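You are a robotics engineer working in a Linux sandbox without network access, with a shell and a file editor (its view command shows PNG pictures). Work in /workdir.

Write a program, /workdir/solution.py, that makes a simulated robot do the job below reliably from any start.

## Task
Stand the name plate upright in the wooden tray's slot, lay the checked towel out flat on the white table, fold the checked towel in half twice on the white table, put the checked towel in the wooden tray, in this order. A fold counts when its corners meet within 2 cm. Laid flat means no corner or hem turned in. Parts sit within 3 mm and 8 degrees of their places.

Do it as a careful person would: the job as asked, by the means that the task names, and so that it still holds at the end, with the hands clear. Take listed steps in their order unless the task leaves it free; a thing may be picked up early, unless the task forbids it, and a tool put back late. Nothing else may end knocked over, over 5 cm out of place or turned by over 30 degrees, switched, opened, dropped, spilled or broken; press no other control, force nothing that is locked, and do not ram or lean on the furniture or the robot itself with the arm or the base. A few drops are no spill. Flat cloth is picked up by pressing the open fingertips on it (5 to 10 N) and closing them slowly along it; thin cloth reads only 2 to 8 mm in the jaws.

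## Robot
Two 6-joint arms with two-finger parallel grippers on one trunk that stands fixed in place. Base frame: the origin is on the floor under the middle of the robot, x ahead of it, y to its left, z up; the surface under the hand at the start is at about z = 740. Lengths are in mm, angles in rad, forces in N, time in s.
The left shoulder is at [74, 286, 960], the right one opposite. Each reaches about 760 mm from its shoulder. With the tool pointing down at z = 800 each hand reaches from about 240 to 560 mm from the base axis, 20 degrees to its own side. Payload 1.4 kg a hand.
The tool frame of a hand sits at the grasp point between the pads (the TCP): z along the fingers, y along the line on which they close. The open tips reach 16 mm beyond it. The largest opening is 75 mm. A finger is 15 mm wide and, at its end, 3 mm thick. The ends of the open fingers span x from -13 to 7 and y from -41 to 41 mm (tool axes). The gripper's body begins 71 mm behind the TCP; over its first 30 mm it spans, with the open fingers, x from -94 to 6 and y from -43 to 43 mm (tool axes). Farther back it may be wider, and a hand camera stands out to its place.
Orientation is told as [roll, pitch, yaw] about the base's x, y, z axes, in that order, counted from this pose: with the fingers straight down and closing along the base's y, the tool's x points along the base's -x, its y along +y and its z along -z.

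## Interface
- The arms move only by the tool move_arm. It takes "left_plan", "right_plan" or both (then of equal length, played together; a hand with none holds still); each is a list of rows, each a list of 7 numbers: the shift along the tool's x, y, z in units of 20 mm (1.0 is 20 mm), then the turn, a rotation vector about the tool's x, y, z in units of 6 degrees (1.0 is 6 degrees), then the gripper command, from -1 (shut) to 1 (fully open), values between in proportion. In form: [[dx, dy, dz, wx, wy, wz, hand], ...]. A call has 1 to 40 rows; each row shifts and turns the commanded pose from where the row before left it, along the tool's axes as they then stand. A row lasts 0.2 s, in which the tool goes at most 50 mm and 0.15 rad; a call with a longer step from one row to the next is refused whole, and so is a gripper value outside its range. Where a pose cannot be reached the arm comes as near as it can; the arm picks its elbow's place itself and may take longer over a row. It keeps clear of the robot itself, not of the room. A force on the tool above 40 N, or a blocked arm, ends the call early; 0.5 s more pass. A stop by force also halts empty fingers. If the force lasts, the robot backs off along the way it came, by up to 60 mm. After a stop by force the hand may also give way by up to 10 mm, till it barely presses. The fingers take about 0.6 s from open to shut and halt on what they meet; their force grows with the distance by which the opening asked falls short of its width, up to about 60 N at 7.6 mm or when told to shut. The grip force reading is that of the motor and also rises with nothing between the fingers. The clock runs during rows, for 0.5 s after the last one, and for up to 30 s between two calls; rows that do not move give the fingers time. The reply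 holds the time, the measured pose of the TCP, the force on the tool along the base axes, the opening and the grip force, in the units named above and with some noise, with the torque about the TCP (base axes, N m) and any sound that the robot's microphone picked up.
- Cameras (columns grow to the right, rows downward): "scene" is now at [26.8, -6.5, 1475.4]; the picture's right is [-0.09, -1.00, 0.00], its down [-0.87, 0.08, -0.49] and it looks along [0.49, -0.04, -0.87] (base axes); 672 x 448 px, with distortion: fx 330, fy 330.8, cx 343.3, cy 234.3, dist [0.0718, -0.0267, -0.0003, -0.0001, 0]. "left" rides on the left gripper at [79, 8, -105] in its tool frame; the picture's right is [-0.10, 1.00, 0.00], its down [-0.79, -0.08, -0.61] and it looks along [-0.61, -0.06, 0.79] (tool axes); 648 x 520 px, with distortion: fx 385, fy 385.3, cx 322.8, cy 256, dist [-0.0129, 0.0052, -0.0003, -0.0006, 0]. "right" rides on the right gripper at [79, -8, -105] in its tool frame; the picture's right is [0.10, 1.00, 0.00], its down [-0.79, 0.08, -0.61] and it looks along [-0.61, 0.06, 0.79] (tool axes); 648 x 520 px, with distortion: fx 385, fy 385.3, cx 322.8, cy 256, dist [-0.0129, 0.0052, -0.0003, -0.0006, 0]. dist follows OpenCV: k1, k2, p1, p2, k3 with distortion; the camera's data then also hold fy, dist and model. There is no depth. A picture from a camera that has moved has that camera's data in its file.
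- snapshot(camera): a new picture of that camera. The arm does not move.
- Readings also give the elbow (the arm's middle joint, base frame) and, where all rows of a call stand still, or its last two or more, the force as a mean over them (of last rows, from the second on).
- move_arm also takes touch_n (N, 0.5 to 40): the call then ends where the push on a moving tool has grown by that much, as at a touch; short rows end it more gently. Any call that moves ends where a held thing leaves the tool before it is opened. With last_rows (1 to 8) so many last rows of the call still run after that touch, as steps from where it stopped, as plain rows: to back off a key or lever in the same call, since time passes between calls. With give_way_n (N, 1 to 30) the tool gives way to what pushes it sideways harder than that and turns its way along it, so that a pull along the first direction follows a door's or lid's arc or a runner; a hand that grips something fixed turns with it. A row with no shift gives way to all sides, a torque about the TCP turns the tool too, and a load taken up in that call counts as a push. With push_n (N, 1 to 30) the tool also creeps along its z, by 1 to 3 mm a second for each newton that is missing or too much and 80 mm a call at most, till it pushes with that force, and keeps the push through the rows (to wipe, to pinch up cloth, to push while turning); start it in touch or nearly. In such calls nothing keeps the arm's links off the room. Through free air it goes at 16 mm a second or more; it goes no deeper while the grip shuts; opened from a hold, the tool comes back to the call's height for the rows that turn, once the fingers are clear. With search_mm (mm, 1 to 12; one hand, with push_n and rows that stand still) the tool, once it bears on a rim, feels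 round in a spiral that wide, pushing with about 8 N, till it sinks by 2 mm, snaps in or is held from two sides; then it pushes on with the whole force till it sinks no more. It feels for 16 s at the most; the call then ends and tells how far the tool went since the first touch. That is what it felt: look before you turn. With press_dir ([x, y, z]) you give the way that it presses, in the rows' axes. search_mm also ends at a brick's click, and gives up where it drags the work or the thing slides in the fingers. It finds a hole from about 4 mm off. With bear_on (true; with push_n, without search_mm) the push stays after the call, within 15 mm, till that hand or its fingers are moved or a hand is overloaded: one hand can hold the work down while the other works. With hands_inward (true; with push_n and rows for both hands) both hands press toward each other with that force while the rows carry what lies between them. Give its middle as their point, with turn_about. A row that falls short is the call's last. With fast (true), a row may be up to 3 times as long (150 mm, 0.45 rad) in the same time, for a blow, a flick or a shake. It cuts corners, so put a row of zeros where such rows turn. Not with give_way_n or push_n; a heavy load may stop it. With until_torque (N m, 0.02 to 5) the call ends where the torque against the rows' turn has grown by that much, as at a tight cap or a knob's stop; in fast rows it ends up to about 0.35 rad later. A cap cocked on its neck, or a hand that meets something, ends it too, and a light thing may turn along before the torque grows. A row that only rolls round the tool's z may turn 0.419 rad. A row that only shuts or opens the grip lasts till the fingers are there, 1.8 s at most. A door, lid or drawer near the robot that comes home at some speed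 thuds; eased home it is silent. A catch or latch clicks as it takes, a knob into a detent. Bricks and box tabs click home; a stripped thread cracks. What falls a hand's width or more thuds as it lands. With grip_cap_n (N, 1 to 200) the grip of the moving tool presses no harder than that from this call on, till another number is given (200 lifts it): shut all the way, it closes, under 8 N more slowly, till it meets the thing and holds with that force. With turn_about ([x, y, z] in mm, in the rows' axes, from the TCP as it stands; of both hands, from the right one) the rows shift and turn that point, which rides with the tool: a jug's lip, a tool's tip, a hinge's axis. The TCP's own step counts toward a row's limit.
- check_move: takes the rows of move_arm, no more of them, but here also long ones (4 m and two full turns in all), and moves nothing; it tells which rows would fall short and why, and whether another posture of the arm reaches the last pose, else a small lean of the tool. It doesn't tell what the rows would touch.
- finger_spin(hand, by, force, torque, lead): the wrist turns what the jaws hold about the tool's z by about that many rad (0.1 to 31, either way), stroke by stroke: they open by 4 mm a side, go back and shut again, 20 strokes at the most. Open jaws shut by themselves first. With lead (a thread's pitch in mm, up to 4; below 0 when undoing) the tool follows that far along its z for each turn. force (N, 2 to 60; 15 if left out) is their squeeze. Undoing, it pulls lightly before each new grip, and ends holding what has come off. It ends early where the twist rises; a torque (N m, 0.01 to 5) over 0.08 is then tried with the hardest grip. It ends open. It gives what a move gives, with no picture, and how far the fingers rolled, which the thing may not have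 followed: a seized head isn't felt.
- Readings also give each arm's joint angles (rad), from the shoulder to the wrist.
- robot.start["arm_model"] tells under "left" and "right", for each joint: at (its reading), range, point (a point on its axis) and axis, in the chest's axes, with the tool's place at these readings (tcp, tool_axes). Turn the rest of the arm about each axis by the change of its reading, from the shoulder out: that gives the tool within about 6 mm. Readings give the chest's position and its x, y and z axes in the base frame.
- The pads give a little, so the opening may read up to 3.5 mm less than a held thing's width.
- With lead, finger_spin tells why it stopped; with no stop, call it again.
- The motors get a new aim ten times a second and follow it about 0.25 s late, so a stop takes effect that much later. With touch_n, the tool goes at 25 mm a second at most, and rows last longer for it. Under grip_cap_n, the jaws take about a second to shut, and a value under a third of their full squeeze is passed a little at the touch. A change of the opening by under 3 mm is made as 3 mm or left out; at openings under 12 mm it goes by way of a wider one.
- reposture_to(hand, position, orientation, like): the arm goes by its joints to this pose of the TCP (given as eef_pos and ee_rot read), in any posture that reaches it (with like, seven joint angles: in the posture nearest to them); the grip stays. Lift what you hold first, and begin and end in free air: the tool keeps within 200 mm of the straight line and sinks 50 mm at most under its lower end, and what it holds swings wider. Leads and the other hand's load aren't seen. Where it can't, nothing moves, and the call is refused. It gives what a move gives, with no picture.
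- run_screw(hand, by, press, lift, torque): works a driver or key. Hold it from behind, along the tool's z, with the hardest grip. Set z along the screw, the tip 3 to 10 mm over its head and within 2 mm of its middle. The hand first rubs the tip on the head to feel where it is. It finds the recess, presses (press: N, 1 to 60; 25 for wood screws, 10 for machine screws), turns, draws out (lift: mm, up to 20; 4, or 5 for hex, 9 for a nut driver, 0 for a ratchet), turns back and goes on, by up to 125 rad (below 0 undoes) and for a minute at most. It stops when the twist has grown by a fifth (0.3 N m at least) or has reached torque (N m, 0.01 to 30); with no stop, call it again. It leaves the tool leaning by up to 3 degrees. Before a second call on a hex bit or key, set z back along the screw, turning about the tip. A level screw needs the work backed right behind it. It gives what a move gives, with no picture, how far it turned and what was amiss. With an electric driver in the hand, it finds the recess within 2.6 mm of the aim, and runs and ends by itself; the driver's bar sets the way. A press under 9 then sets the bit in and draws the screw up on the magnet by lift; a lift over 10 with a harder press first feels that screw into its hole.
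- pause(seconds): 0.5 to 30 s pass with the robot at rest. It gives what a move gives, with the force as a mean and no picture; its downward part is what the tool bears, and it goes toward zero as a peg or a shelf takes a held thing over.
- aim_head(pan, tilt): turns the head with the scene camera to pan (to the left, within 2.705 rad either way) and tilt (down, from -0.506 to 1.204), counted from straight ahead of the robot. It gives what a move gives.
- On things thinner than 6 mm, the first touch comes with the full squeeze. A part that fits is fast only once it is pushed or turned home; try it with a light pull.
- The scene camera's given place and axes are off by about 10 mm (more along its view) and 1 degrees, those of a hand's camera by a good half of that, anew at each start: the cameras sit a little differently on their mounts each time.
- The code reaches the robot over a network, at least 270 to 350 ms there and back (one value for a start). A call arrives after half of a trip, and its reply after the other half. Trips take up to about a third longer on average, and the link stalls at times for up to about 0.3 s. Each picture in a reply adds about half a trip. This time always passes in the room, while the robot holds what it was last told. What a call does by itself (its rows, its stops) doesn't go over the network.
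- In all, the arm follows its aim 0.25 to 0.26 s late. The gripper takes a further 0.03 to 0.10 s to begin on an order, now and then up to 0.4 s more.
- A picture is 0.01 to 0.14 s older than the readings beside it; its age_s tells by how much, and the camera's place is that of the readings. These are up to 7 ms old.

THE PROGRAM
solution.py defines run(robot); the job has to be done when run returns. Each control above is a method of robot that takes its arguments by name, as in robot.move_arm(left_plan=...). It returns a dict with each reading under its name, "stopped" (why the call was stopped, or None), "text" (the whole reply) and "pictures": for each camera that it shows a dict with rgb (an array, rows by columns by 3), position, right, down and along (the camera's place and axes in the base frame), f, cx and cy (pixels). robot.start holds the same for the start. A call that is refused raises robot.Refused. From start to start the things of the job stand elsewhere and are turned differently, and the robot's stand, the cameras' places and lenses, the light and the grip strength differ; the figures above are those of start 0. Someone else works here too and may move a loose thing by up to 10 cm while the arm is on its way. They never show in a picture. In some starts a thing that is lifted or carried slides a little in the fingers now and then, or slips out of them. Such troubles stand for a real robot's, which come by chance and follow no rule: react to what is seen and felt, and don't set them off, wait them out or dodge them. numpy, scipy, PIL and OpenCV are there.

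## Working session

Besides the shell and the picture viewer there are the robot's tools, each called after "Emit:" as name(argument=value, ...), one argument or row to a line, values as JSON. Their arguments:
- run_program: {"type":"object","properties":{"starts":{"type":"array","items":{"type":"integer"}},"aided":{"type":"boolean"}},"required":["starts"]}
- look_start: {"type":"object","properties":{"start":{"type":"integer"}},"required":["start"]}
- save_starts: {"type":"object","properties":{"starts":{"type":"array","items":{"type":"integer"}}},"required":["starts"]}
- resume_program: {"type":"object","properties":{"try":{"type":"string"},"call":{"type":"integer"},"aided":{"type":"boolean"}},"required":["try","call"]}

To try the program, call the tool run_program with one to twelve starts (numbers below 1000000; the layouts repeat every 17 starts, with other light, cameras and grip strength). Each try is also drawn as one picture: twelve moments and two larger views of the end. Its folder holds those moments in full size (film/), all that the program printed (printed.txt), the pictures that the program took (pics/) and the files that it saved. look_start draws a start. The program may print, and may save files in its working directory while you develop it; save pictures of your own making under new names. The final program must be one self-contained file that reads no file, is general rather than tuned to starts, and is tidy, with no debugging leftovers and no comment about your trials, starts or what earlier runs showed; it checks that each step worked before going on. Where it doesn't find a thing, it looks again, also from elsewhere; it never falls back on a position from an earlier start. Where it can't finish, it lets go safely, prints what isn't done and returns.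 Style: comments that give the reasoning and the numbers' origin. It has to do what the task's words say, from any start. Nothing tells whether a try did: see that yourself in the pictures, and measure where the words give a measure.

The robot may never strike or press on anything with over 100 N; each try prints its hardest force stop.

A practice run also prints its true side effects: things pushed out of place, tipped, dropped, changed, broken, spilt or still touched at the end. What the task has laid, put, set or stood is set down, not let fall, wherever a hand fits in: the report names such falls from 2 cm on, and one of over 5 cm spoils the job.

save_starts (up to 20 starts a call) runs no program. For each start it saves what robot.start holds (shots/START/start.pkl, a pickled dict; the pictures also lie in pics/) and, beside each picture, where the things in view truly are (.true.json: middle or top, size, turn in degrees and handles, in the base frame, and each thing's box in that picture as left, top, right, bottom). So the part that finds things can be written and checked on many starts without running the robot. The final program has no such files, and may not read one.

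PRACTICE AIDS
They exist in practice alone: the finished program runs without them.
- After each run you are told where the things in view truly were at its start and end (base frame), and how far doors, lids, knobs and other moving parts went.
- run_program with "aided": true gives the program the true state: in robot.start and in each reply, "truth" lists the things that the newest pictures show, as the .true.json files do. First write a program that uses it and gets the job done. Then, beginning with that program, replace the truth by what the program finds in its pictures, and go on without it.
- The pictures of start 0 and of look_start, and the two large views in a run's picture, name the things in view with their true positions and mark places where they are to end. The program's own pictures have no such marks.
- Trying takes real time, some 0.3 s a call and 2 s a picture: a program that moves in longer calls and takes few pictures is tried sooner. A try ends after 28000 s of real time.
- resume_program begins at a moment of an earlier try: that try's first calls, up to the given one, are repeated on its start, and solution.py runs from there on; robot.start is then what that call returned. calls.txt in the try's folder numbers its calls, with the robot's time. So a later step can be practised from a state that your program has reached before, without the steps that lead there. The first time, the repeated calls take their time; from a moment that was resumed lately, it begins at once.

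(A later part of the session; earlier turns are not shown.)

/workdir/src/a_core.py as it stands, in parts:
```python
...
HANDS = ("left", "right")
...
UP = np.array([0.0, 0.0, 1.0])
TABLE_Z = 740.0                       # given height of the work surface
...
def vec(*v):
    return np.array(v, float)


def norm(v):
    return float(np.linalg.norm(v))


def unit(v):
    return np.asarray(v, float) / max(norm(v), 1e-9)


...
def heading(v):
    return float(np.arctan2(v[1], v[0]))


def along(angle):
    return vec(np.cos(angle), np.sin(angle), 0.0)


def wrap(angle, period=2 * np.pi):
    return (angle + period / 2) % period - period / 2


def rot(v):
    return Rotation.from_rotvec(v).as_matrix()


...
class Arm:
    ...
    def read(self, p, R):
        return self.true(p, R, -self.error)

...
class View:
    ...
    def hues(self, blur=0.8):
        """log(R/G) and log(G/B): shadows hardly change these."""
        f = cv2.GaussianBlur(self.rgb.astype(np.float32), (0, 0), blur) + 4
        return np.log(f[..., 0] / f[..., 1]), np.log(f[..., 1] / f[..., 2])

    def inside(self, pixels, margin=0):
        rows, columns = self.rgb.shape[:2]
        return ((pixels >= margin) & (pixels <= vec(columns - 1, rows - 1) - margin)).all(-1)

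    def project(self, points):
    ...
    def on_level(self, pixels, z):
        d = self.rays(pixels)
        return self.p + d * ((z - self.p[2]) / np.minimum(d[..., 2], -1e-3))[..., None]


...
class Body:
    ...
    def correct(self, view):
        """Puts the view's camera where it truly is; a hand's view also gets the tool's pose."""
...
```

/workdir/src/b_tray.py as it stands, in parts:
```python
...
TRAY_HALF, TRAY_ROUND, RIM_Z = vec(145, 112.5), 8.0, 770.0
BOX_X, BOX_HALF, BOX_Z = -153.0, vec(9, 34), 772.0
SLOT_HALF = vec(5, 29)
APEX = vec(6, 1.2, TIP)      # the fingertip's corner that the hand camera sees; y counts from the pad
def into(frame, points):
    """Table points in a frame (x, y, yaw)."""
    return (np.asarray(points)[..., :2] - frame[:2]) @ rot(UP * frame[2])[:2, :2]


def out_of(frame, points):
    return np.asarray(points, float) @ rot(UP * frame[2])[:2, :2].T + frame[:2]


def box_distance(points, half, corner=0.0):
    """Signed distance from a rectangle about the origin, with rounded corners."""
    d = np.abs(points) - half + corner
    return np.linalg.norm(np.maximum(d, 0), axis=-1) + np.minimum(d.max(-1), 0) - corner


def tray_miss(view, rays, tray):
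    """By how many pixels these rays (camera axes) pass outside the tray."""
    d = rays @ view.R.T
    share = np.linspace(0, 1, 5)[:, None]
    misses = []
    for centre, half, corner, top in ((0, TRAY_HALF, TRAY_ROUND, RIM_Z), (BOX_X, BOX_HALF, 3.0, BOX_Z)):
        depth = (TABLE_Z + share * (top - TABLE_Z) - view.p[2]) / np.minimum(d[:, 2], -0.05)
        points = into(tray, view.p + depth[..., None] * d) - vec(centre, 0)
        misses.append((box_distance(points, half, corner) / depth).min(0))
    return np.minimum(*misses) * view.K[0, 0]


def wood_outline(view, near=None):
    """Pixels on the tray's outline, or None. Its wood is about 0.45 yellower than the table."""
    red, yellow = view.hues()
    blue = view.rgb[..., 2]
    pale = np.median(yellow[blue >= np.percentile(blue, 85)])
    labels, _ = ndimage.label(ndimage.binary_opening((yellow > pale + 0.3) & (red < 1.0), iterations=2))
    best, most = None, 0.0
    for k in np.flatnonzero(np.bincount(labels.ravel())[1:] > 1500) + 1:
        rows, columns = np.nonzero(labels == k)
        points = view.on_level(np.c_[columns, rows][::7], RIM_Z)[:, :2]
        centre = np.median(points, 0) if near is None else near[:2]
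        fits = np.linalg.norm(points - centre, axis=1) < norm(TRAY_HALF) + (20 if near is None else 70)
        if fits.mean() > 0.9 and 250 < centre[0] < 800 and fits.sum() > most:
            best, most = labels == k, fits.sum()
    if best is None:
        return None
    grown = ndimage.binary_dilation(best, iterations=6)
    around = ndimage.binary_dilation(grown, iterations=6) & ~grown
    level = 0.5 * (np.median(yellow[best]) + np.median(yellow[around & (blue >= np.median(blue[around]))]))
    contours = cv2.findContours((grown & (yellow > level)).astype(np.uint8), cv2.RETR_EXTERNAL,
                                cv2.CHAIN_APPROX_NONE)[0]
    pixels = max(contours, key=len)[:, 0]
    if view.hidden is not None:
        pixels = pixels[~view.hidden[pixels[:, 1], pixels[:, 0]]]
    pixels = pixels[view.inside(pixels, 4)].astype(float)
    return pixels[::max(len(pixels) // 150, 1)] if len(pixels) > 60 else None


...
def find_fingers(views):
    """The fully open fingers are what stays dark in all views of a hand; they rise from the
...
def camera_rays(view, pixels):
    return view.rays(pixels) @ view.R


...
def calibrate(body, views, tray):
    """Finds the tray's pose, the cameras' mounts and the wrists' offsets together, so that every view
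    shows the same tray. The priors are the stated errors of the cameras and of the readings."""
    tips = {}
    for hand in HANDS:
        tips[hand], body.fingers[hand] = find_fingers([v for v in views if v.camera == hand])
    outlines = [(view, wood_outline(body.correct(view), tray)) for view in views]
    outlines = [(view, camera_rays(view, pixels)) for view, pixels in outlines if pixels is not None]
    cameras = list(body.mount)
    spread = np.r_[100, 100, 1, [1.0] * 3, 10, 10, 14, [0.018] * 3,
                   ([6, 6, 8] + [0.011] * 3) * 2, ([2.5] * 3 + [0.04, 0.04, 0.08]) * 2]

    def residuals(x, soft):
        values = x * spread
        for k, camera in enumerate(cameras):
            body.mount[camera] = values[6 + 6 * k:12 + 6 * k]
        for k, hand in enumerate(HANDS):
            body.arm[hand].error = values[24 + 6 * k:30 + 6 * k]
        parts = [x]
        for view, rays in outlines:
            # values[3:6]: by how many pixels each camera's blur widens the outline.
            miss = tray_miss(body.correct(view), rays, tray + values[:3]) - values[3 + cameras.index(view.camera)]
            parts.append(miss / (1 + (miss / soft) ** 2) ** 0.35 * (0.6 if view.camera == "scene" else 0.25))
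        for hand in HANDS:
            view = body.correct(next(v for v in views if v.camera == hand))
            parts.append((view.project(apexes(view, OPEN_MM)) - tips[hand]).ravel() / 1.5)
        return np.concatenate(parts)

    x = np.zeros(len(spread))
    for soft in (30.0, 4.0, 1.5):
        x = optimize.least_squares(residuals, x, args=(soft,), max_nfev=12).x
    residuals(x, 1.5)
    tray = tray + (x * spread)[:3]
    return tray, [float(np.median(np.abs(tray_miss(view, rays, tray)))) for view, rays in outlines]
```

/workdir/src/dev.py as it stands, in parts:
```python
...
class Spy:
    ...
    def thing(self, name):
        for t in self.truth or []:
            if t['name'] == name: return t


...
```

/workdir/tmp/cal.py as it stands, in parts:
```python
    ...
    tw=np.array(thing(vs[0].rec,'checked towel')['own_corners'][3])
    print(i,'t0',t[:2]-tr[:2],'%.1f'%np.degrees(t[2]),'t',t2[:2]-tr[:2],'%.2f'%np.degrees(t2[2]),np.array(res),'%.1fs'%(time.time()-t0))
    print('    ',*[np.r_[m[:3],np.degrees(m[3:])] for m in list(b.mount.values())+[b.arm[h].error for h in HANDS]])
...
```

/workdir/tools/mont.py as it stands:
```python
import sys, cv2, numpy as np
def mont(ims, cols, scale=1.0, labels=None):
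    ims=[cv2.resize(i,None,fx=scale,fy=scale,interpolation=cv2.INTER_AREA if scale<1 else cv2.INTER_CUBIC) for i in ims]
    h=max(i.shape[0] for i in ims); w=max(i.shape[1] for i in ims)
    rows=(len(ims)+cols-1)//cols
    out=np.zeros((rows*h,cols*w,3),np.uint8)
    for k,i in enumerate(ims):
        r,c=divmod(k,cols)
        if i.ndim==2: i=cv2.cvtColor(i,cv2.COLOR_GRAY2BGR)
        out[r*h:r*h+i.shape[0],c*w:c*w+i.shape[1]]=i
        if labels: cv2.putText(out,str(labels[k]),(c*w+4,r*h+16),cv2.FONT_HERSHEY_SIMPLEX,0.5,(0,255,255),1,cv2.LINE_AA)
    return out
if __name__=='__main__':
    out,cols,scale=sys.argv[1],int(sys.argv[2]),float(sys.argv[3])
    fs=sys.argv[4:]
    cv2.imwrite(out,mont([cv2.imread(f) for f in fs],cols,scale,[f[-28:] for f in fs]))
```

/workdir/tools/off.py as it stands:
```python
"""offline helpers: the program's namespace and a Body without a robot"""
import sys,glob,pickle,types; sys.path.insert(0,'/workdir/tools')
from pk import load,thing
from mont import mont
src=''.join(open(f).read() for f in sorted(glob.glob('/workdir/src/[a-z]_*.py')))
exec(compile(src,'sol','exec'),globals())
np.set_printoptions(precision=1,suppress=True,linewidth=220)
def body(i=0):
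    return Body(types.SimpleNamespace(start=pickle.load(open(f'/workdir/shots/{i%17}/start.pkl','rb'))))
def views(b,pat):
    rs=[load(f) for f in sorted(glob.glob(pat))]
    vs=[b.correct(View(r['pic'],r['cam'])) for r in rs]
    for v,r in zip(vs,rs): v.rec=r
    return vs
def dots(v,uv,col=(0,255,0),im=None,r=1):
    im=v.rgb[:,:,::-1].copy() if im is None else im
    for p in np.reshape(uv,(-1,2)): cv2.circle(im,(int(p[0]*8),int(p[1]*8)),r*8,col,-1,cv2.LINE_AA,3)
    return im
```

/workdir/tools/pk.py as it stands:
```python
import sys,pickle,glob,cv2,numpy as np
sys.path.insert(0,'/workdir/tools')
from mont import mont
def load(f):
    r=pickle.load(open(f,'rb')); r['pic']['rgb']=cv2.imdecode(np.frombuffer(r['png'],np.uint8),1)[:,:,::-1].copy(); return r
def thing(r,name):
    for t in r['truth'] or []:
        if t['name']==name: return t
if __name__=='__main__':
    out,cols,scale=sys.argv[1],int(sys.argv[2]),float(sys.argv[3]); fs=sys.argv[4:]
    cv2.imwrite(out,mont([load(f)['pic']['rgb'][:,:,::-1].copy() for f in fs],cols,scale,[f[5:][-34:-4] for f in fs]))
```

View /workdir/tmp/a.png

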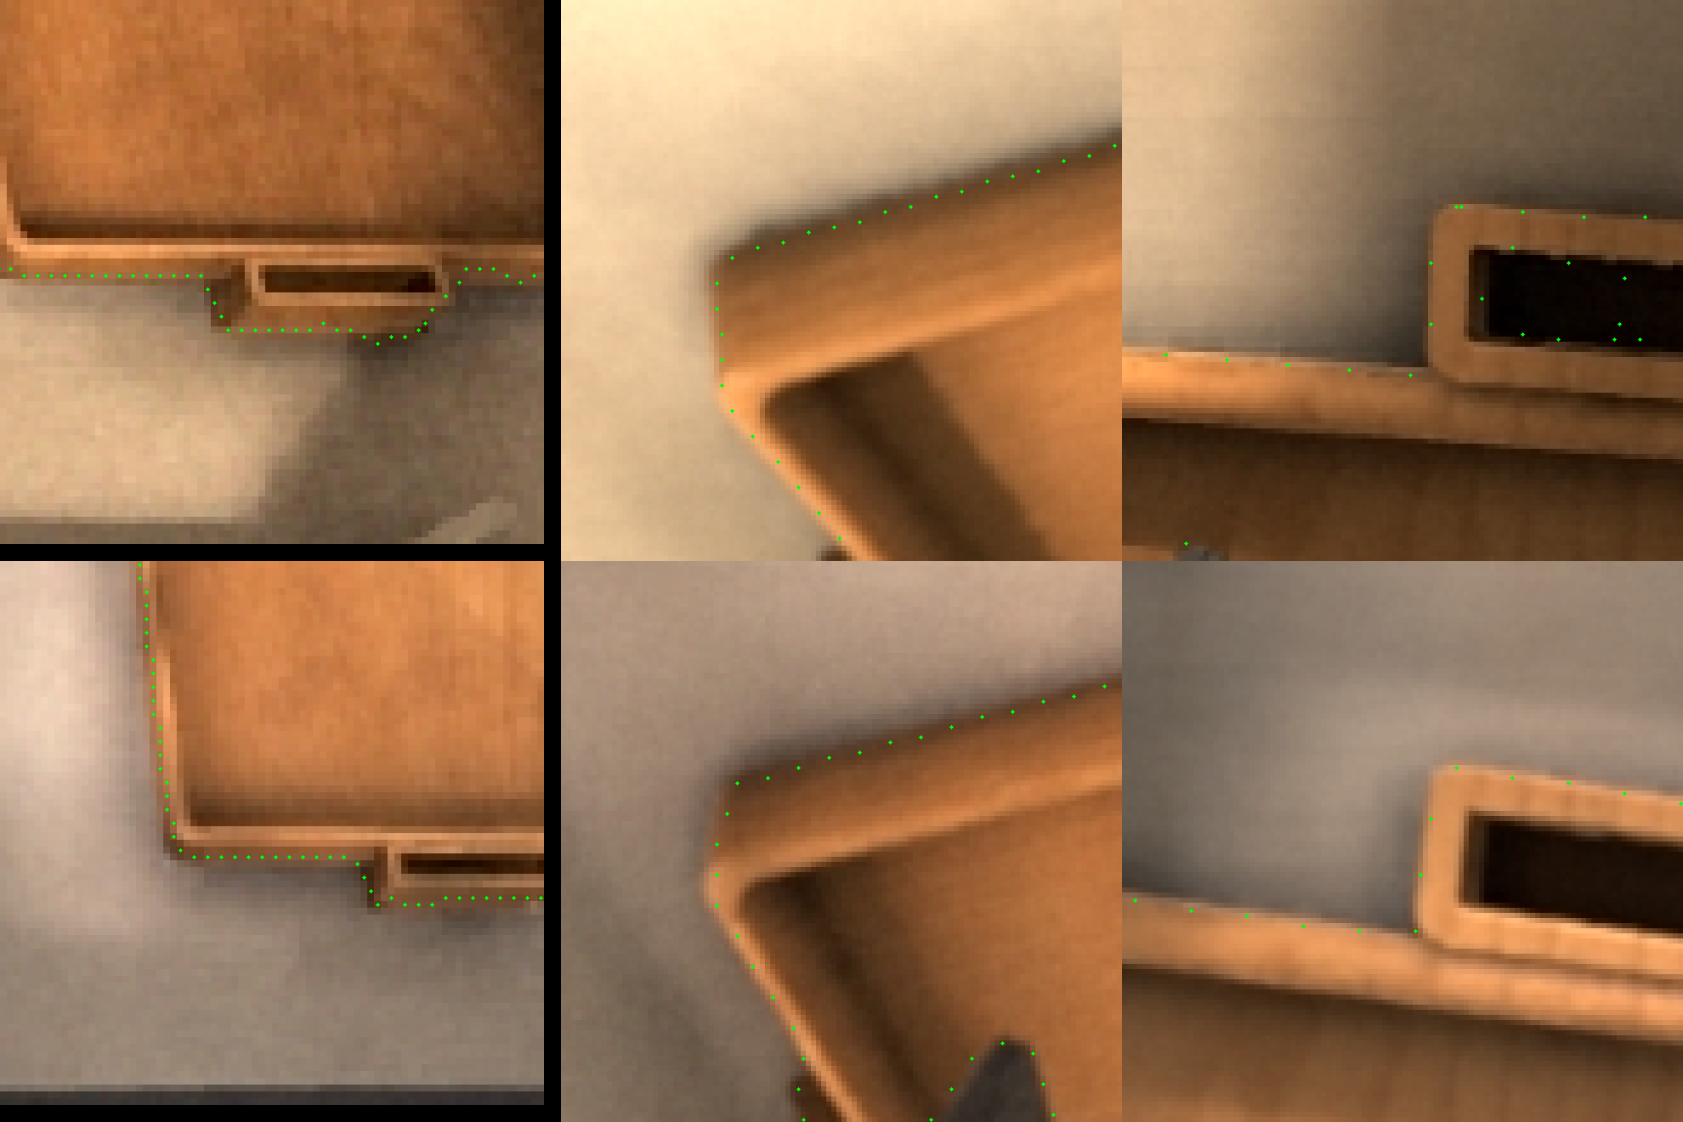

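```bash
cd /workdir; python - <<'P'
s=open('src/b_tray.py').read()
a=s.index('def box_distance'); b=s.index('def wood_outline')
s=s[:a]+'''def tray_miss(view, rays, tray):
    """By how many pixels these rays (camera axes) pass outside the tray: two boxes with rounded edges."""
    d = rays @ view.R.T
    fall = np.maximum(-d[:, 2], 0.05)
    run = d[:, :2] @ rot(UP * tray[2])[:2, :2]
    misses = []
    for centre, half, top, corner, bevel in ((0, TRAY_HALF, RIM_Z, TRAY_ROUND, 3.0), (BOX_X, BOX_HALF, BOX_Z, 2.5, 1.0)):
        depth = (view.p[2] - np.linspace(TABLE_Z + bevel, top - bevel, 6)[:, None]) / fall
        points = into(tray, view.p + depth[..., None] * d) - vec(centre, 0)
        beyond = np.abs(points) - half + corner
        out = np.maximum(beyond, 0)
        length = np.linalg.norm(out, axis=-1)
        level = length + np.minimum(beyond.max(-1), 0) - corner + bevel
        slant = (np.sign(points) * out * run).sum(-1) / np.maximum(length, 1e-6)
        misses.append(((level * fall / np.hypot(fall, slant) - bevel) / depth).min(0))
    return np.minimum(*misses) * view.K[0, 0]


'''+s[b:]
s=s.replace("- values[3 + cameras.index(view.camera)]","+ 0.8 - values[3 + cameras.index(view.camera)]").replace("[1.0] * 3, 10, 10, 14","[0.4] * 3, 10, 10, 14")
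s=s.replace("# values[3:6]: by how many pixels each camera's blur widens the outline.","# The outline's pixels lie about 0.8 inside the edge; values[3:6] adjust this to each camera's blur.")
s=s.replace('''    contours = cv2.findContours((grown & (yellow > level)).astype(np.uint8), cv2.RETR_EXTERNAL,
                                cv2.CHAIN_APPROX_NONE)[0]
''','''    wood = ndimage.binary_fill_holes(grown & (yellow > level) | ndimage.binary_closing(best, iterations=2) & ~grown)
    contours = cv2.findContours(wood.astype(np.uint8), cv2.RETR_EXTERNAL, cv2.CHAIN_APPROX_NONE)[0]
''').replace('''    wood = ndimage.binary_fill_holes(grown & (yellow > level) | ndimage.binary_closing(best, iterations=2) & ~grown)
''','''    grown = ndimage.binary_dilation(ndimage.binary_closing(best, iterations=8), iterations=14)
    wood = ndimage.binary_opening(grown & (yellow > level))
''')
s=s.replace("    return tray, [float","    body.dbg = (x * spread)[3:6]\n    return tray, [float")
open('src/b_tray.py','w').write(s)
s=open('tmp/cal.py').read()
s=s.replace("np.array(res),","np.array(res),b.dbg,")
open('tmp/cal.py','w').write(s)
P
python tmp/cal.py 12 10 11 0 2 3 5 7 8 15
```

```text
12 t0 [-23.2 -11.5] -0.0 t [-3.3 -9.7] -1.00 [0.9 1.  0.9 1.7 1.5 2.1 1.5 0.7] [-0.1 -0.4 -0.4] 4.6s
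     [ -0.8 -12.1  11.    0.8  -0.    1. ] [ 5.6  0.1 10.5 -0.3 -0.  -0.1] [-1.  -2.2  1.8 -0.7  0.4  0.2] [ 0.8  5.  -2.9  3.8 -1.9  2.6] [-0.6 -4.2 -0.2 -0.6  1.   2.4]
10 t0 [10.  19.5] 0.5 t [-3.1 -5.6] -0.65 [1.1 1.2 1.1 1.2 0.9 2.2 1.8 0.8] [-0.3 -0.2 -0.5] 4.5s
     [  7.2   2.6 -14.5  -0.    1.    1.2] [-2.9 -2.9 -8.6  0.2  0.8  0.3] [ 0.7 -3.3  8.  -0.1 -0.4 -0.3] [ 0.6  3.  -0.8  2.5 -1.   2.2] [ 1.1 -2.8  0.1 -0.2  2.1 -1.9]
11 t0 [-6.3  8.9] -0.3 t [-2.8 -4.2] -0.60 [0.9 1.1 0.9 1.5 0.9 2.  1.5 0.7] [-0.2 -0.2 -0.4] 4.3s
     [ 3.8 -2.1 -7.3  0.2  0.4  0. ] [-0.1 -2.4 -2.9 -0.1 -0.4 -0.4] [-0.3  0.9 -8.1 -0.9 -0.3  0. ] [-2.   0.6  0.1  0.2  2.  -1.1] [ 1.5 -1.4  1.2  0.6  1.1 -2. ]
0 t0 [14.2 -0.2] -0.3 t [-4.  -5.1] -1.01 [0.6 0.8 0.8 1.  0.8 2.1 1.7 0.9] [ 0.1 -0.1 -0.5] 4.5s
     [ 3.2  3.5  4.7 -0.5  0.5  0.6] [-2.6 -6.  10.9 -0.  -0.3 -0.3] [ 5.3  4.5  9.1  0.4 -0.6 -0.7] [-2.   0.7 -0.9 -0.   2.2 -3.2] [ 0.5 -1.7  0.2  0.5  1.4 -1.8]
2 t0 [12.4 -9. ] 0.2 t [-2.6 -0.4] -0.58 [0.8 1.  1.  0.9 0.5 1.9 1.6 1. ] [-0.1  0.1 -0.4] 4.0s
     [ -7.3   6.4 -10.5   0.   -0.1   0.8] [ 1.2  3.7 10.8 -0.6 -0.   0.2] [-0.6  4.1 -9.7 -0.4 -0.5 -0.4] [-2.3 -1.4  1.4 -1.7  1.4  2.6] [ 1.5  0.3  0.9  0.6  0.6 -2.2]
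3 t0 [-11.   9.] -0.1 t [-3.9 -3.3] -0.56 [0.9 1.  1.1 1.1 0.6 1.5 1.6 0.7] [-0.2 -0.1 -0.3] 4.6s
     [ 0.6 -6.1 11.6  0.2  0.9  0.3] [ 8.9 -2.  10.5 -0.7  0.3 -0. ] [-4.3 -0.3 -0.3 -0.3  0.3  0.1] [-1.7  0.1 -0.7 -0.5  1.7 -0.9] [ 1.2  0.3  0.4  0.9 -0.9  0.2]
5 t0 [-5.3  6.9] -0.1 t [-1.7 -1.6] -0.47 [1.  1.1 1.1 1.3 1.  1.8 1.5 1.1] [-0.2 -0.2 -0.4] 4.7s
     [-6.8  3.9 -6.3  0.8  0.6  0.4] [ 4.9  0.7 -2.5 -0.2 -0.2 -0.2] [-0.6 -1.   0.6 -0.2  0.3 -0.1] [-1.1  1.5 -1.5 -0.1  1.2  0.8] [ 0.5 -1.8  0.2 -1.7  0.9  1.4]
7 t0 [12.7 16.9] -0.5 t [-0.1 -0.6] -0.07 [0.8 0.9 0.8 1.  1.  1.4 1.2 1.1] [-0.  -0.2 -0.3] 4.4s
     [ -7.5  -4.8 -10.8  -1.1   1.5  -0.6] [-5.2 -0.8  3.3  0.2  0.3 -0.2] [ 6.2 -5.1 -3.1  0.1  0.9  0.3] [-1.3 -0.6  4.  -2.5  2.6 -0.5] [ 0.9  1.1  1.9 -0.2 -2.2  2. ]
8 t0 [16.9 16.7] -0.6 t [2.3 0.3] -0.04 [0.9 1.1 1.2 1.5 1.6 1.7 1.3 0.9] [-0.3 -0.5 -0.3] 3.7s
     [ 6.9  5.7 11.6 -0.6  1.1 -0.5] [ 2.1  3.8  0.   0.  -0.6 -0.2] [-6.3  7.9  1.2 -0.4  0.6  0.1] [-0.8  3.6 -3.4  0.5  1.   0.6] [ 0.3 -2.9 -0.5 -3.4 -0.5  2.1]
15 t0 [-21.6  -5.6] 0.0 t [ 0.6 -3.2] -0.52 [0.9 1.1 1.1 1.  0.8 1.7 1.8 1.1] [-0.2 -0.1 -0.5] 3.9s
     [-1.8 -6.5 13.8  1.   0.1  0.2] [ 3.2  0.7 -0.6  0.2 -0.2  0.1] [ 3.5  9.1  6.5  0.3  1.6 -3.3] [-0.4 -0.  -0.7 -1.2  0.5  1.1] [ 0.6 -0.7 -1.1 -0.7 -1.1  3.4]
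```

```bash
cd /workdir; cat > tmp/shape.py <<'E'
import sys,time; sys.path.insert(0,'/workdir/tools')
import off
from off import *
import copy
cal=pickle.load(open('/workdir/tmp/cal.pkl','rb'))
D=[]
for i in (12,10,11,0,2,3,5,7,8):
    b=body(i); t,b.mount,e=cal[i]
    for h in HANDS: b.arm[h].error=e[h]
    vs=views(b,f'/workdir/runs/024_start{i}/s*.pkl')
    for h in HANDS: b.fingers[h]=find_fingers([v for v in vs[:9] if v.camera==h])[1]
    for k,v in enumerate(vs[:9]):
        if k==7: continue
        b.correct(v); p=wood_outline(v,t); D.append((i,k,v,camera_rays(v,p),t,p))
# residual by place on the outline, per view kind
for k in (0,1,2,3,4,5,6,8):
    rows=[]
    for i,kk,v,r,t,p in D:
        if kk!=k: continue
        m=tray_miss(v,r,t); q=into(t,v.on_level(p,755))
        side=np.where(abs(q[:,0])/145>abs(q[:,1])/112,np.where(q[:,0]>0,0,np.where(abs(q[:,1])<42,4,1)),np.where(q[:,1]>0,2,3))
        rows.append([np.median(m[side==s]) if (side==s).sum()>3 else np.nan for s in range(5)])
    print(k,'far near left right box',np.nanmean(rows,0),np.nanstd(rows,0))
# shape with each view's pose free (weak prior)
def fitview(v,r,t):
    w=copy.copy(v)
    def f(x):
        w.p=v.p+x[:3]; w.R=v.R@rot(x[3:]*0.003); m=tray_miss(w,r,t)+0.9
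        return np.r_[m/(1+(m/1.5)**2)**0.35,x/3]
    return optimize.least_squares(f,np.zeros(6),max_nfev=8).cost
H=[d for d in D if d[1]>=3][::2]
base=dict(TRAY_HALF=off.TRAY_HALF,RIM_Z=off.RIM_Z,BOX_Z=off.BOX_Z,BOX_X=off.BOX_X,BOX_HALF=off.BOX_HALF,TRAY_ROUND=off.TRAY_ROUND)
tot=lambda:sum(fitview(d[2],d[3],d[4]) for d in H)
c0=tot(); print(c0)
for n,dl in (('TRAY_HALF',vec(1,0)),('TRAY_HALF',vec(0,1)),('RIM_Z',1),('BOX_Z',1),('BOX_X',1),('BOX_HALF',vec(0,1)),('TRAY_ROUND',1)):
    c=[]
    for s in(-1,1): setattr(off,n,base[n]+s*dl); c.append(tot())
    setattr(off,n,base[n]); print(n,dl,np.array(c)-c0,'best',(c[0]-c[1])/2/(c[0]+c[1]-2*c0))
E
python tmp/shape.py 2>&1 | grep -v Warn
```

```text
0 far near left right box [-0.6 -0.9 -1.  -0.9 -0.7] [0.2 0.3 0.1 0.1 0.5]
1 far near left right box [-0.9 -0.9 -1.1 -1.2 -0.8] [0.2 0.2 0.1 0.1 0.4]
2 far near left right box [-0.8 -0.9 -1.1 -1.1 -0.8] [0.1 0.2 0.1 0.1 0.4]
3 far near left right box [-1.1 -1.2 -1.5 -1.3 -0.8] [0.3 0.6 0.4 0.4 0.7]
4 far near left right box [-0.2 -0.5 -1.  -1.  -1.3] [1.6 0.7 0.4 0.4 1.5]
5 far near left right box [-1.9 -4.4 -1.3 -1.3 -2.6] [0.3 0.7 0.2 0.2 0.7]
6 far near left right box [-1.6 -2.8 -1.4 -1.3 -2. ] [0.2 1.  0.2 0.2 0.7]
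8 far near left right box [-22.8  -1.1  -0.1  -0.3   0. ] [0.  0.2 0.6 1.1 0.7]
615.3336120116409
TRAY_HALF [1. 0.] [-56.8 256.8] best -0.7842721652308747
TRAY_HALF [0. 1.] [47.1 48.4] best -0.006692795865519659
RIM_Z 1 [-3.  16.7] best -0.7196607836072408
BOX_Z 1 [-6.9  7.8] best -8.324551106944284
BOX_X 1 [-61.3 224.4] best -0.8754777393064525
BOX_HALF [0. 1.] [ 7.3 53.2] best -0.378820270224805
TRAY_ROUND 1 [ 1.8 10.3] best -0.349741967210882
```

```bash
cd /workdir; python - <<'P'
s=open('src/b_tray.py').read()
s=s.replace('''    for centre, half, top, corner, bevel in ((0, TRAY_HALF, RIM_Z, TRAY_ROUND, 3.0), (BOX_X, BOX_HALF, BOX_Z, 2.5, 1.0)):
        depth = (view.p[2] - np.linspace(TABLE_Z + bevel, top - bevel, 6)[:, None]) / fall
''','''    for centre, half, top, corner, bevel, foot in ((0, TRAY_HALF, RIM_Z, TRAY_ROUND, BEV, FOOT), (BOX_X, BOX_HALF, BOX_Z, 2.5, 1.0, 0)):
        depth = (view.p[2] - np.linspace(TABLE_Z + bevel + FZ, top - bevel, 6)[:, None]) / fall
''').replace("- corner + bevel\n","- corner + bevel + np.linspace(foot, 0, 6)[:, None]\n").replace("SLOT_HALF =","BEV,FOOT,FZ=3.0,0.0,0.0\nSLOT_HALF =")
open('src/b_tray.py','w').write(s)
s=open('tmp/shape.py').read()
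s=s[:s.index('base=dict')]+'''
def setp(z):
    off.TRAY_HALF=vec(145+z[0],112.5); off.RIM_Z=770+z[1]; off.BOX_Z=772+z[2]; off.BOX_X=-153+z[3]; off.BOX_HALF=vec(9,34+z[4]); off.TRAY_ROUND=8+z[5]; off.FOOT=z[6]; off.FZ=z[7]; off.BEV=3+z[8]
H=[d for d in D if d[1]>=3]
from scipy.sparse import lil_matrix
def F(x):
    setp(x[:10]); out=[x[:10]/4]
    for n,d in enumerate(H):
        v=d[2]; w=copy.copy(v); y=x[10+6*n:16+6*n]; w.p=v.p+y[:3]; w.R=v.R@rot(y[3:]*0.003); m=tray_miss(w,d[3],d[4])+0.9+x[9]
        out+= [m/(1+(m/1.5)**2)**0.35,y/2]
    return np.concatenate(out)
x=np.zeros(10+6*len(H)); S=lil_matrix((len(F(x)),len(x))); S[:,:10]=1; a=10
for n,d in enumerate(H): S[a:a+len(d[3])+6,10+6*n:16+6*n]=1; a+=len(d[3])+6
r=optimize.least_squares(F,x,jac_sparsity=S,max_nfev=25); print(r.cost,'halfx rim boxz boxx boxw round foot fz bev grow',r.x[:10])
'''
open('tmp/shape.py','w').write(s)
P
python tmp/shape.py 2>&1 | tail -1
```

```text
980.8542979253766 halfx rim boxz boxx boxw round foot fz bev grow [-0.7  2.8  0.1  0.3 -0.4  0.6  0.8  1.6  1.9  0. ]
```

```bash
cd /workdir; for p in "145 770 3.5 2.0 0" "144.5 770 4 2 1" "144.3 772.8 4.9 0.8 1.6"; do set -- $p; sed -i "s/^TRAY_HALF, TRAY_ROUND, RIM_Z = .*/TRAY_HALF, TRAY_ROUND, RIM_Z = vec($1, 112.5), 8.5, $2/; s/^BEV,FOOT,FZ=.*/BEV,FOOT,FZ=$3,$4,$5/" src/b_tray.py; echo $p; python tmp/cal.py 12 10 11 0 2 3 5 7 8 15 | grep t0 | cut -d't' -f3 | cut -c1-75; done
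```

```text
145 770 3.5 2.0 0
 [-4.  -7.5] -0.87 [0.6 0.7 0.6 1.4 1.4 1.9 1.3 0.6] [ 0.1 -0.2 -0.3] 5.5s
 [-3.6 -3.3] -0.46 [0.8 0.9 0.8 1.1 0.7 2.2 1.5 0.8] [-0.1 -0.1 -0.4] 5.1s
 [-2.8 -1.2] -0.30 [0.6 0.7 0.6 1.2 0.7 2.2 1.2 0.7] [ 0.2 -0.1 -0.3] 4.0s
 [-4.1 -3.2] -0.84 [0.3 0.5 0.5 0.7 0.7 2.1 1.7 0.9] [ 0.3  0.  -0.5] 5.4s
 [-2.5  2. ] -0.37 [0.6 0.8 0.8 0.7 0.4 1.7 1.4 0.8] [ 0.1  0.2 -0.4] 5.3s
 [-3.7 -1. ] -0.36 [0.6 0.8 0.8 0.9 0.6 1.6 1.4 0.7] [ 0.1  0.1 -0.3] 6.0s
 [-2.8 -0.1] -0.40 [0.7 0.9 0.9 1.  0.8 1.8 1.5 0.9] [-0.  -0.1 -0.3] 5.8s
 [-1.5  1. ] -0.03 [0.6 0.7 0.5 0.9 0.9 1.3 0.9 0.7] [ 0.2 -0.1 -0.1] 5.5s
 [-0.4  1.8] -0.07 [0.8 1.  1.  1.3 1.5 1.6 1.3 0.6] [-0.1 -0.4 -0.2] 4.3s
 [ 0.4 -1.8] -0.45 [0.7 0.8 0.8 0.7 0.7 1.3 1.7 1. ] [ 0.   0.1 -0.4] 4.2s
144.5 770 4 2 1
 [-4.6 -6.3] -0.80 [0.5 0.6 0.6 1.3 1.3 1.6 1.2 0.6] [ 0.2 -0.2 -0.3] 4.6s
 [-4.1 -2.4] -0.40 [0.8 0.9 0.8 1.  0.6 1.8 1.5 0.7] [-0.   0.  -0.4] 4.6s
 [-3.6 -0.3] -0.25 [0.5 0.7 0.6 1.1 0.6 1.9 1.2 0.7] [ 0.2 -0.  -0.3] 4.1s
 [-4.8 -2. ] -0.78 [0.3 0.4 0.5 0.6 0.7 1.9 1.6 0.9] [ 0.4  0.1 -0.5] 5.3s
 [-3.1  3.1] -0.30 [0.5 0.7 0.8 0.6 0.3 1.4 1.4 0.7] [ 0.1  0.3 -0.3] 4.8s
 [-4.4  0. ] -0.35 [0.6 0.7 0.7 0.8 0.5 1.5 1.3 0.7] [ 0.1  0.2 -0.3] 5.0s
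 [-3.3  1. ] -0.34 [0.6 0.8 0.8 0.9 0.7 1.4 1.4 0.9] [ 0.1  0.  -0.2] 5.5s
 [-2.4  1.8] 0.02 [0.5 0.7 0.5 0.9 0.9 1.4 0.9 0.9] [ 0.2 -0.  -0.1] 4.4s
 [-1.3  2.7] -0.07 [0.6 0.8 0.9 1.1 1.3 1.4 1.2 0.6] [-0.  -0.3 -0.2] 5.3s
 [-0.1 -0.8] -0.39 [0.6 0.7 0.7 0.6 0.6 1.  1.6 1. ] [ 0.1  0.1 -0.3] 3.9s
144.3 772.8 4.9 0.8 1.6
 [-4.9 -8.1] -0.93 [0.6 0.8 0.8 1.5 1.4 2.2 1.3 0.6] [ 0.  -0.3 -0.4] 4.5s
 [-4.3 -4.1] -0.57 [0.9 1.1 1.  1.2 0.8 2.2 1.6 0.8] [-0.2 -0.1 -0.5] 4.6s
 [-3.6 -2.2] -0.41 [0.7 0.9 0.8 1.4 0.8 2.2 1.4 0.8] [ 0.  -0.2 -0.4] 4.5s
 [-4.7 -3.3] -0.88 [0.4 0.6 0.7 0.9 0.7 2.3 1.7 0.9] [ 0.2 -0.  -0.5] 4.7s
 [-3.2  1.4] -0.44 [0.7 0.9 0.9 0.8 0.4 1.9 1.5 0.8] [-0.   0.1 -0.4] 4.7s
 [-4.5 -1.4] -0.44 [0.8 0.9 0.9 1.  0.5 1.6 1.4 0.8] [-0.   0.  -0.3] 4.8s
 [-3.2 -0.4] -0.44 [0.8 0.9 1.  1.1 0.8 1.9 1.5 0.7] [-0.1 -0.1 -0.3] 5.2s
 [-1.7  0.4] -0.05 [0.6 0.8 0.7 1.  0.9 1.5 1.  0.8] [ 0.1 -0.1 -0.2] 4.8s
 [-0.5  1.7] -0.02 [0.8 1.  1.1 1.4 1.5 1.7 1.3 0.8] [-0.2 -0.4 -0.3] 4.3s
 [ 0.1 -1.9] -0.44 [0.8 0.9 0.9 0.9 0.8 1.5 1.7 1.1] [-0.1 -0.  -0.4] 4.4s
```

```bash
cd /workdir; python - <<'P'
import re
s=open('src/b_tray.py').read()
s=re.sub(r"TRAY_HALF, TRAY_ROUND, RIM_Z = .*","TRAY_HALF, RIM_Z = vec(145, 112.5), 770.0",s)
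s=re.sub(r"BEV,FOOT,FZ=.*\n","",s)
s=s.replace("    for centre, half, top, corner, bevel, foot in ((0, TRAY_HALF, RIM_Z, TRAY_ROUND, BEV, FOOT), (BOX_X, BOX_HALF, BOX_Z, 2.5, 1.0, 0)):","    for centre, half, top, corner, bevel, foot in ((0, TRAY_HALF, RIM_Z, 8.5, 3.5, 2.0),\n                                                   (BOX_X, BOX_HALF, BOX_Z, 2.5, 1.0, 0.0)):").replace(" + FZ","")
s=s.replace("    body.dbg = (x * spread)[3:6]\n","")
open('src/b_tray.py','w').write(s)
s=open('tmp/cal.py').read().replace("b.dbg,",""); open('tmp/cal.py','w').write(s)
P
python tmp/cal.py 12 10 11 0 2 3 5 7 8 15 >/dev/null
cat >> tools/off.py <<'E'
def calibrated(i,run='024'):
    cal=pickle.load(open('/workdir/tmp/cal.pkl','rb')); b=body(i); t,b.mount,e=cal[i]
    for h in HANDS: b.arm[h].error=e[h]
    vs=views(b,f'/workdir/runs/{run}_start{i}/s*.pkl')
    for h in HANDS: b.fingers[h]=find_fingers([v for v in vs[:9] if v.camera==h])[1]
    return b,[b.correct(v) for v in vs],t
def plane(v,o,a,c,ha,hc,res):
    A,C=np.meshgrid(np.arange(-ha,ha+1e-6,res),np.arange(-hc,hc+1e-6,res))
    uv=v.project(o+A[...,None]*a+C[...,None]*c).astype(np.float32)
    return cv2.remap(v.rgb[:,:,::-1].copy(),uv[...,0],uv[...,1],cv2.INTER_CUBIC)
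E
cat > tmp/d.py <<'E'
import sys,time; sys.path.insert(0,'/workdir/tools')
from off import *
ims=[];im2=[]
for i,k in ((7,9),(5,9),(10,9),(8,9)):
    b,vs,t=calibrated(i); v=vs[k]; pl=thing(v.rec,'name plate'); c=np.array(pl['centre']); a=along(np.radians(pl['yaw'])); n=np.cross(a,UP)
    if n@(v.p-c)<0: a,n=-a,-n
    im=plane(v,c+4*n,a,-UP,40,40,0.2); im=np.clip(im*1.5,0,255).astype(np.uint8); cv2.rectangle(im,(60,60),(340,340),(0,255,0)); ims.append(im)
    v=vs[8]; im=plane(v,np.r_[out_of(t,[BOX_X,0]),772],-along(t[2]+np.pi/2),-along(t[2]),40,20,0.2); cv2.rectangle(im,(200-145,75),(345,125),(0,255,0)); im2.append(im)
    v=vs[6]; im=plane(v,np.r_[out_of(t,[BOX_X,0]),772],-along(t[2]+np.pi/2),-along(t[2]),40,20,0.2); cv2.rectangle(im,(200-145,75),(345,125),(0,255,0)); im2[-1]=np.vstack([im2[-1],im])
cv2.imwrite('/workdir/tmp/a.png',mont(ims+im2,4,1.1))
E
python tmp/d.py
```

```text
(no output)
```

View /workdir/tmp/a.png

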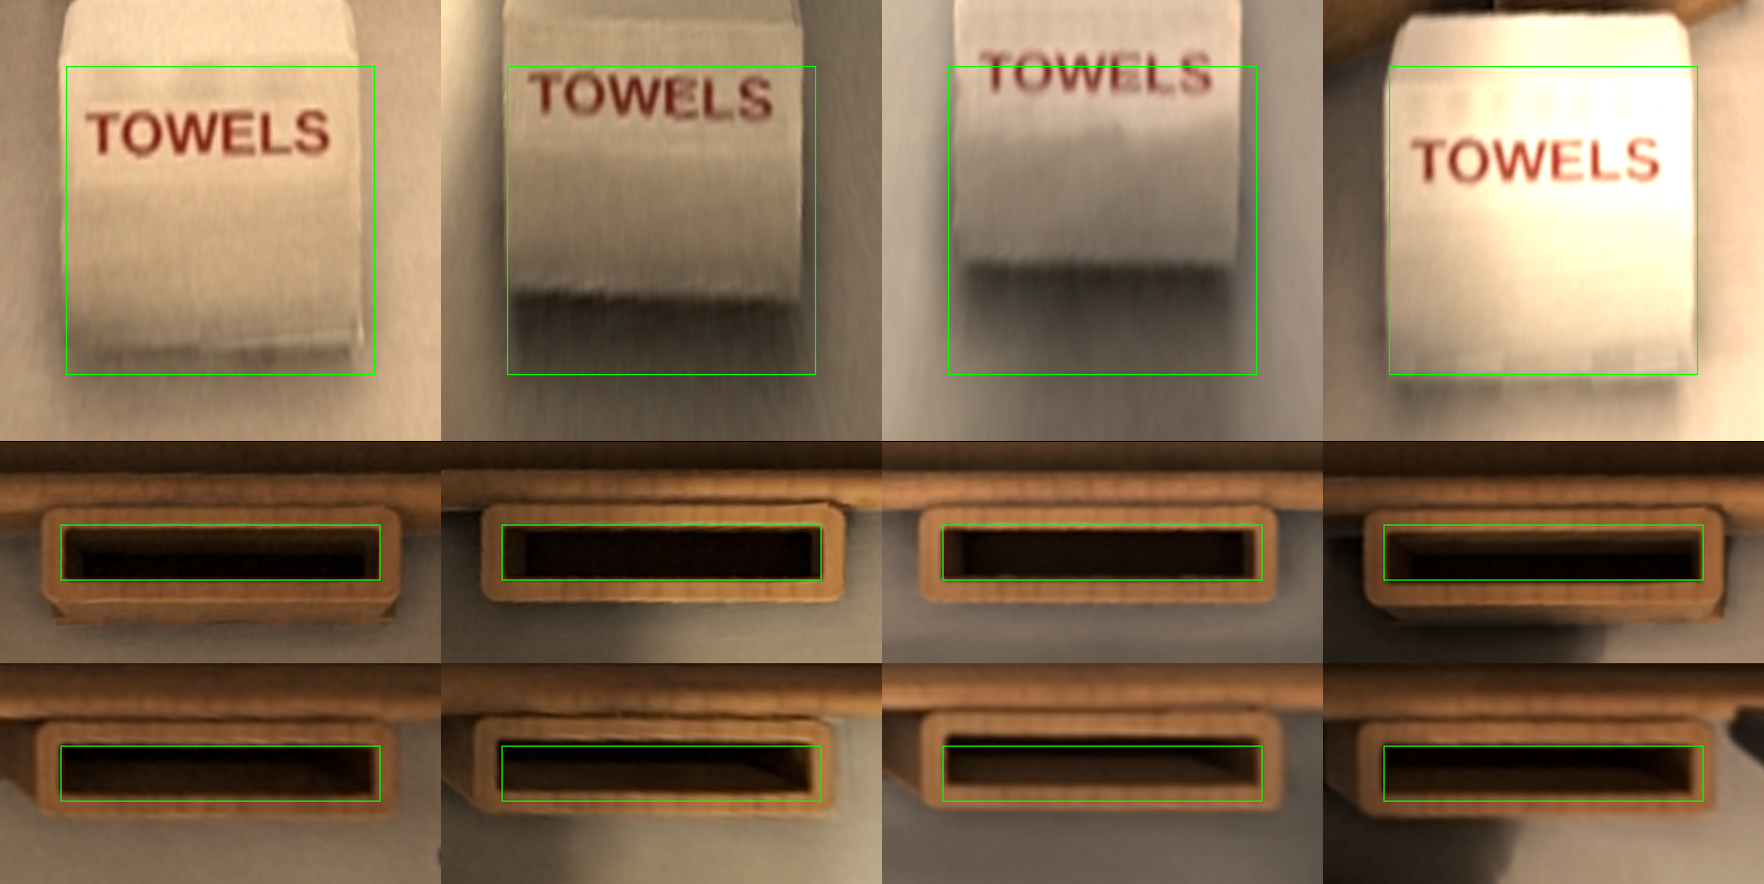

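```bash
cd /workdir; cat > tmp/d.py <<'E'
import sys,time; sys.path.insert(0,'/workdir/tools')
from off import *
b,vs,t=calibrated(7); v=vs[9]; pl=thing(v.rec,'name plate'); c=np.array(pl['centre']); a=along(np.radians(pl['yaw'])); n=np.cross(a,UP)
if n@(v.p-c)<0: a,n=-a,-n
im=plane(v,c+4*n,a,-UP,40,40,0.2).astype(float); r=np.log(im[...,2]/im[...,1]); r-=np.median(r[90:150,70:310].min(0))
m=r[90:150,65:320]>0.3; ys,xs=np.nonzero(m); print((xs.min()+65,xs.max()+65,ys.min()+90,ys.max()+90))
q=r[ys.min()+90:ys.max()+91,xs.min()+65:xs.max()+66]; q=cv2.resize(q,(44,8),interpolation=cv2.INTER_AREA)
for row in q: print('    "'+''.join('#' if x>0.42*q.max() else '.' for x in row)+'",')
E
python tmp/d.py
```

```text
(np.int64(88), np.int64(298), np.int64(103), np.int64(139))
    "..................#.....##..................",
    "##....#...#..##..##..##.##.....##.....##....",
    "##...##....#..#..##..#..##.....##.....##....",
    "##...#.....#..#.####.#..##.....##...........",
    "##...#.....#..#.#..#.#..##.....##.........##",
    "##...##....#..###..###..#......##.........##",
    ".#....#...#....##..##...##.....##...........",
    "...............#............................",
```

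```bash
cd /workdir; cat > src/c_plate.py <<'E'


# ---------------------------------------------------------------- seeing the name plate

# Plate axes: x along the lettering of the face toward -y, z up. Its pose is (middle, axes).
PLATE_HALF = vec(28, 4, 28)
LETTERING = ("######...####..#...##...#######.##......####",     # one sign a mm, on both faces
             "######..##..##.##..##..####.....##.....##..#",
             "..##...##....####..##..####.....##.....##...",
             "..##...##....##.#.####.#.######.##......###.",
             "..##...##....##.###..###.##.....##........##",
             "..##...##....##.###..###.##.....##.........#",
             "..##....##..##..###..###.##.....##....##..##",
             "..##.....####....#....#..######.######.####.")
LETTERING_UP = 10.5        # its middle above the plate's middle


def sample(image, pixels):
    pixels = np.asarray(pixels, np.float32)
    flat = pixels.reshape(-1, pixels.shape[-2], 2)
    return cv2.remap(image, flat[..., 0], flat[..., 1], cv2.INTER_LINEAR,
                     borderMode=cv2.BORDER_REPLICATE).reshape(pixels.shape[:-1])


def likeness(a, b):
    """Normalised correlation along the last axis."""
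    a, b = a - a.mean(-1, keepdims=True), b - b.mean(-1, keepdims=True)
    return (a * b).sum(-1) / np.sqrt((a * a).sum(-1) * (b * b).sum(-1) + 1e-9)


def standing_plate(x, y, yaw):
    return vec(x, y, TABLE_Z + PLATE_HALF[2]), rot(UP * yaw)


def lettering_middle(plate):
    return plate[0] + plate[1] @ vec(0, -PLATE_HALF[1], LETTERING_UP)


class Lettering:
    """Matches the red lettering in one view; the cream plate itself hardly differs from the table."""

    def __init__(self, view):
        self.view = view
        red, yellow = view.hues(0.6)
        ground = cv2.medianBlur(np.clip(red * 200 + 50, 0, 255).astype(np.uint8), 25) / 200 - 0.25
        pale = (yellow < np.percentile(yellow[:200], 20) + 0.25) & (ground < np.percentile(red[:200], 20) + 0.2)
        pale = ndimage.binary_erosion(pale, iterations=3)
        if view.hidden is not None:
            pale &= ~view.hidden
        # Wood and lamplight are yellowish as well as reddish, the print is only red.
        tint = red - 0.5 * yellow
        self.tint = np.where(pale, tint - ndimage.median_filter(tint[::2, ::2], 13).repeat(2, 0).repeat(2, 1), 0)
        self.tint = self.tint.astype(np.float32)
        self.pattern = np.pad([[sign == "#" for sign in row] for row in LETTERING], ((9, 9), (5, 5))).astype(np.float32)
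        up, right = np.mgrid[12.5:-13:-1, -26.5:27]
        self.points = np.stack([right, 0 * right - PLATE_HALF[1], up + LETTERING_UP], -1).reshape(-1, 3)

    def score(self, plate):
        to_camera = self.view.p - lettering_middle(plate)
        facing = -plate[1][:, 1] @ unit(to_camera)
        pixels = self.view.project(plate[0] + self.points @ plate[1].T)
        if facing < 0.08 or not self.view.inside(pixels, -3).all():
            return 0.0
        pixel_mm = norm(to_camera) / self.view.K[0, 0]
        expected = cv2.GaussianBlur(self.pattern, (0, 0), 1.3 * pixel_mm, sigmaY=min(1.3 * pixel_mm / facing, 4.0))
        return float(likeness(sample(self.tint, pixels), expected.ravel()))

    def refine(self, pose_of, start):
        steps = np.vstack([np.zeros(3), np.diag([2.0, 2.0, 0.08])])
        fit = optimize.minimize(lambda x: -self.score(pose_of(*x)), start, method="Nelder-Mead",
                                options=dict(initial_simplex=start + steps, xatol=0.05, fatol=0.002, maxfev=120))
        return -fit.fun, pose_of(*fit.x)

    def spots(self):
        """Pixels where there is more red than round about, the reddest first."""
        blurred = cv2.GaussianBlur(self.tint, (0, 0), 7)
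        rows, columns = np.nonzero((blurred == ndimage.maximum_filter(blurred, 61)) & (blurred > 0.008))
        order = np.argsort(-blurred[rows, columns])[:4]
        return np.c_[columns, rows][order].astype(float)

    def find(self):
        """The best match as (score, pose) for a plate that stands on the table."""
        best = 0.0, None
        for pixel in self.spots():
            spot = self.view.on_level(pixel, TABLE_Z + PLATE_HALF[2] + LETTERING_UP)
            starts = [np.r_[(spot + rot(UP * yaw) @ vec(slide, PLATE_HALF[1], 0))[:2], yaw]
                      for yaw in np.radians(np.arange(0, 360, 10)) for slide in range(-15, 16, 3)]
            starts.sort(key=lambda x: -self.score(standing_plate(*x)))
            best = max([best] + [self.refine(standing_plate, x) for x in starts[:4]], key=lambda found: found[0])
        return best
E
cat > tmp/pl.py <<'E'
import sys,time; sys.path.insert(0,'/workdir/tools')
from off import *
for i in (12,10,11,0,2,3,5,7,8,15):
    b,vs,t=calibrated(i); pl=[thing(v.rec,'name plate') for v in vs]; pl=[p for p in pl if p][0]; s='%2d '%i; t0=time.time()
    for k in range(5,11):
        sc,P=Lettering(vs[k]).find()
        if P is None: s+='|   none               '; continue
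        d=P[0][:2]-pl['centre'][:2]; dy=np.degrees(wrap(heading(P[1][:,0])-np.radians(pl['yaw']),np.pi))
        s+='|%.2f %5.1f %5.1f %5.1f'%(sc,*d,dy) if norm(d)<30 else '|%.2f wrong            '%sc
    print(s,'%.1f'%(time.time()-t0))
E
python tmp/pl.py
```

```text
12 |   none               |0.81  -3.6  -3.3  -1.5|   none               |   none               |0.72  -4.0  -5.6  -0.6|0.31 wrong             2.5
10 |0.87 wrong            |0.49 wrong            |0.89  -3.6  -3.3   0.3|0.86  -3.6  -3.8   0.5|0.89  -5.5  -3.0  -0.3|   none                2.9
11 |   none               |0.89  -1.8  -3.2   0.9|0.89  -3.9   0.4  -0.6|   none               |0.88  -4.3   1.4  -0.0|0.29 wrong             3.2
 0 |0.76 wrong            |0.91  -5.5  -4.1  -0.0|0.67 wrong            |   none               |   none               |0.49 wrong             2.5
 2 |0.84 wrong            |0.93  -0.3  -2.1   0.3|   none               |0.86  -2.7   1.3   0.3|0.15   0.3   6.0 -23.7|0.34 wrong             2.8
 3 |   none               |0.89  -1.4  -1.8  -0.4|0.72  -2.4   1.9   0.2|0.82  -3.0   1.7  -0.8|0.80  -3.5   0.2  -0.5|0.22 wrong             2.9
 5 |   none               |0.88  -0.5   1.2  -1.3|0.69  -1.5   3.5  -0.8|   none               |0.85  -2.3  -4.3  -0.6|0.41 wrong             2.6
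 7 |   none               |0.91  -1.3  -0.4   0.0|0.60  -0.5   1.2  -1.9|0.63   2.4  10.1   0.3|0.65   4.0   0.9  -0.1|0.90  -1.0   1.2   0.0 2.0
 8 |   none               |0.91   0.4   0.4   0.5|   none               |0.27   1.4   6.5  -9.2|0.92   0.7   1.8   0.2|0.87  -1.0   3.4   0.6 1.8
15 |0.51 wrong            |0.90   0.2  -3.3   0.6|   none               |   none               |0.89   0.3  -0.6  -0.5|0.49 wrong             2.3
```

```bash
cd /workdir; cat > tmp/d.py <<'E'
import sys,time; sys.path.insert(0,'/workdir/tools')
from off import *
ims=[]
for i,k in ((10,5),(10,6),(0,5),(0,7),(0,10),(2,5)):
    b,vs,t=calibrated(i); L=Lettering(vs[k]); sc,P=L.find(); print(sc,P[0])
    ims.append(dots(vs[k],vs[k].project(P[0]+L.points[[0,53,-1,-54]]@P[1].T),r=2)); ims.append(np.clip(L.tint*600+100,0,255).astype(np.uint8))
cv2.imwrite('/workdir/tmp/a.png',mont(ims,4,0.6))
E
python tmp/d.py
```

```text
0.8666008710861206 [ 666.5 -131.8  768. ]
0.4870437681674957 [  94.5 -347.9  768. ]
0.7640090584754944 [ 719.7 -364.1  768. ]
0.6712801456451416 [ 346.1 -578.4  768. ]
0.48892942070961 [ 233.6 -577.4  768. ]
0.8405102491378784 [ 721.6 -275.9  768. ]
```

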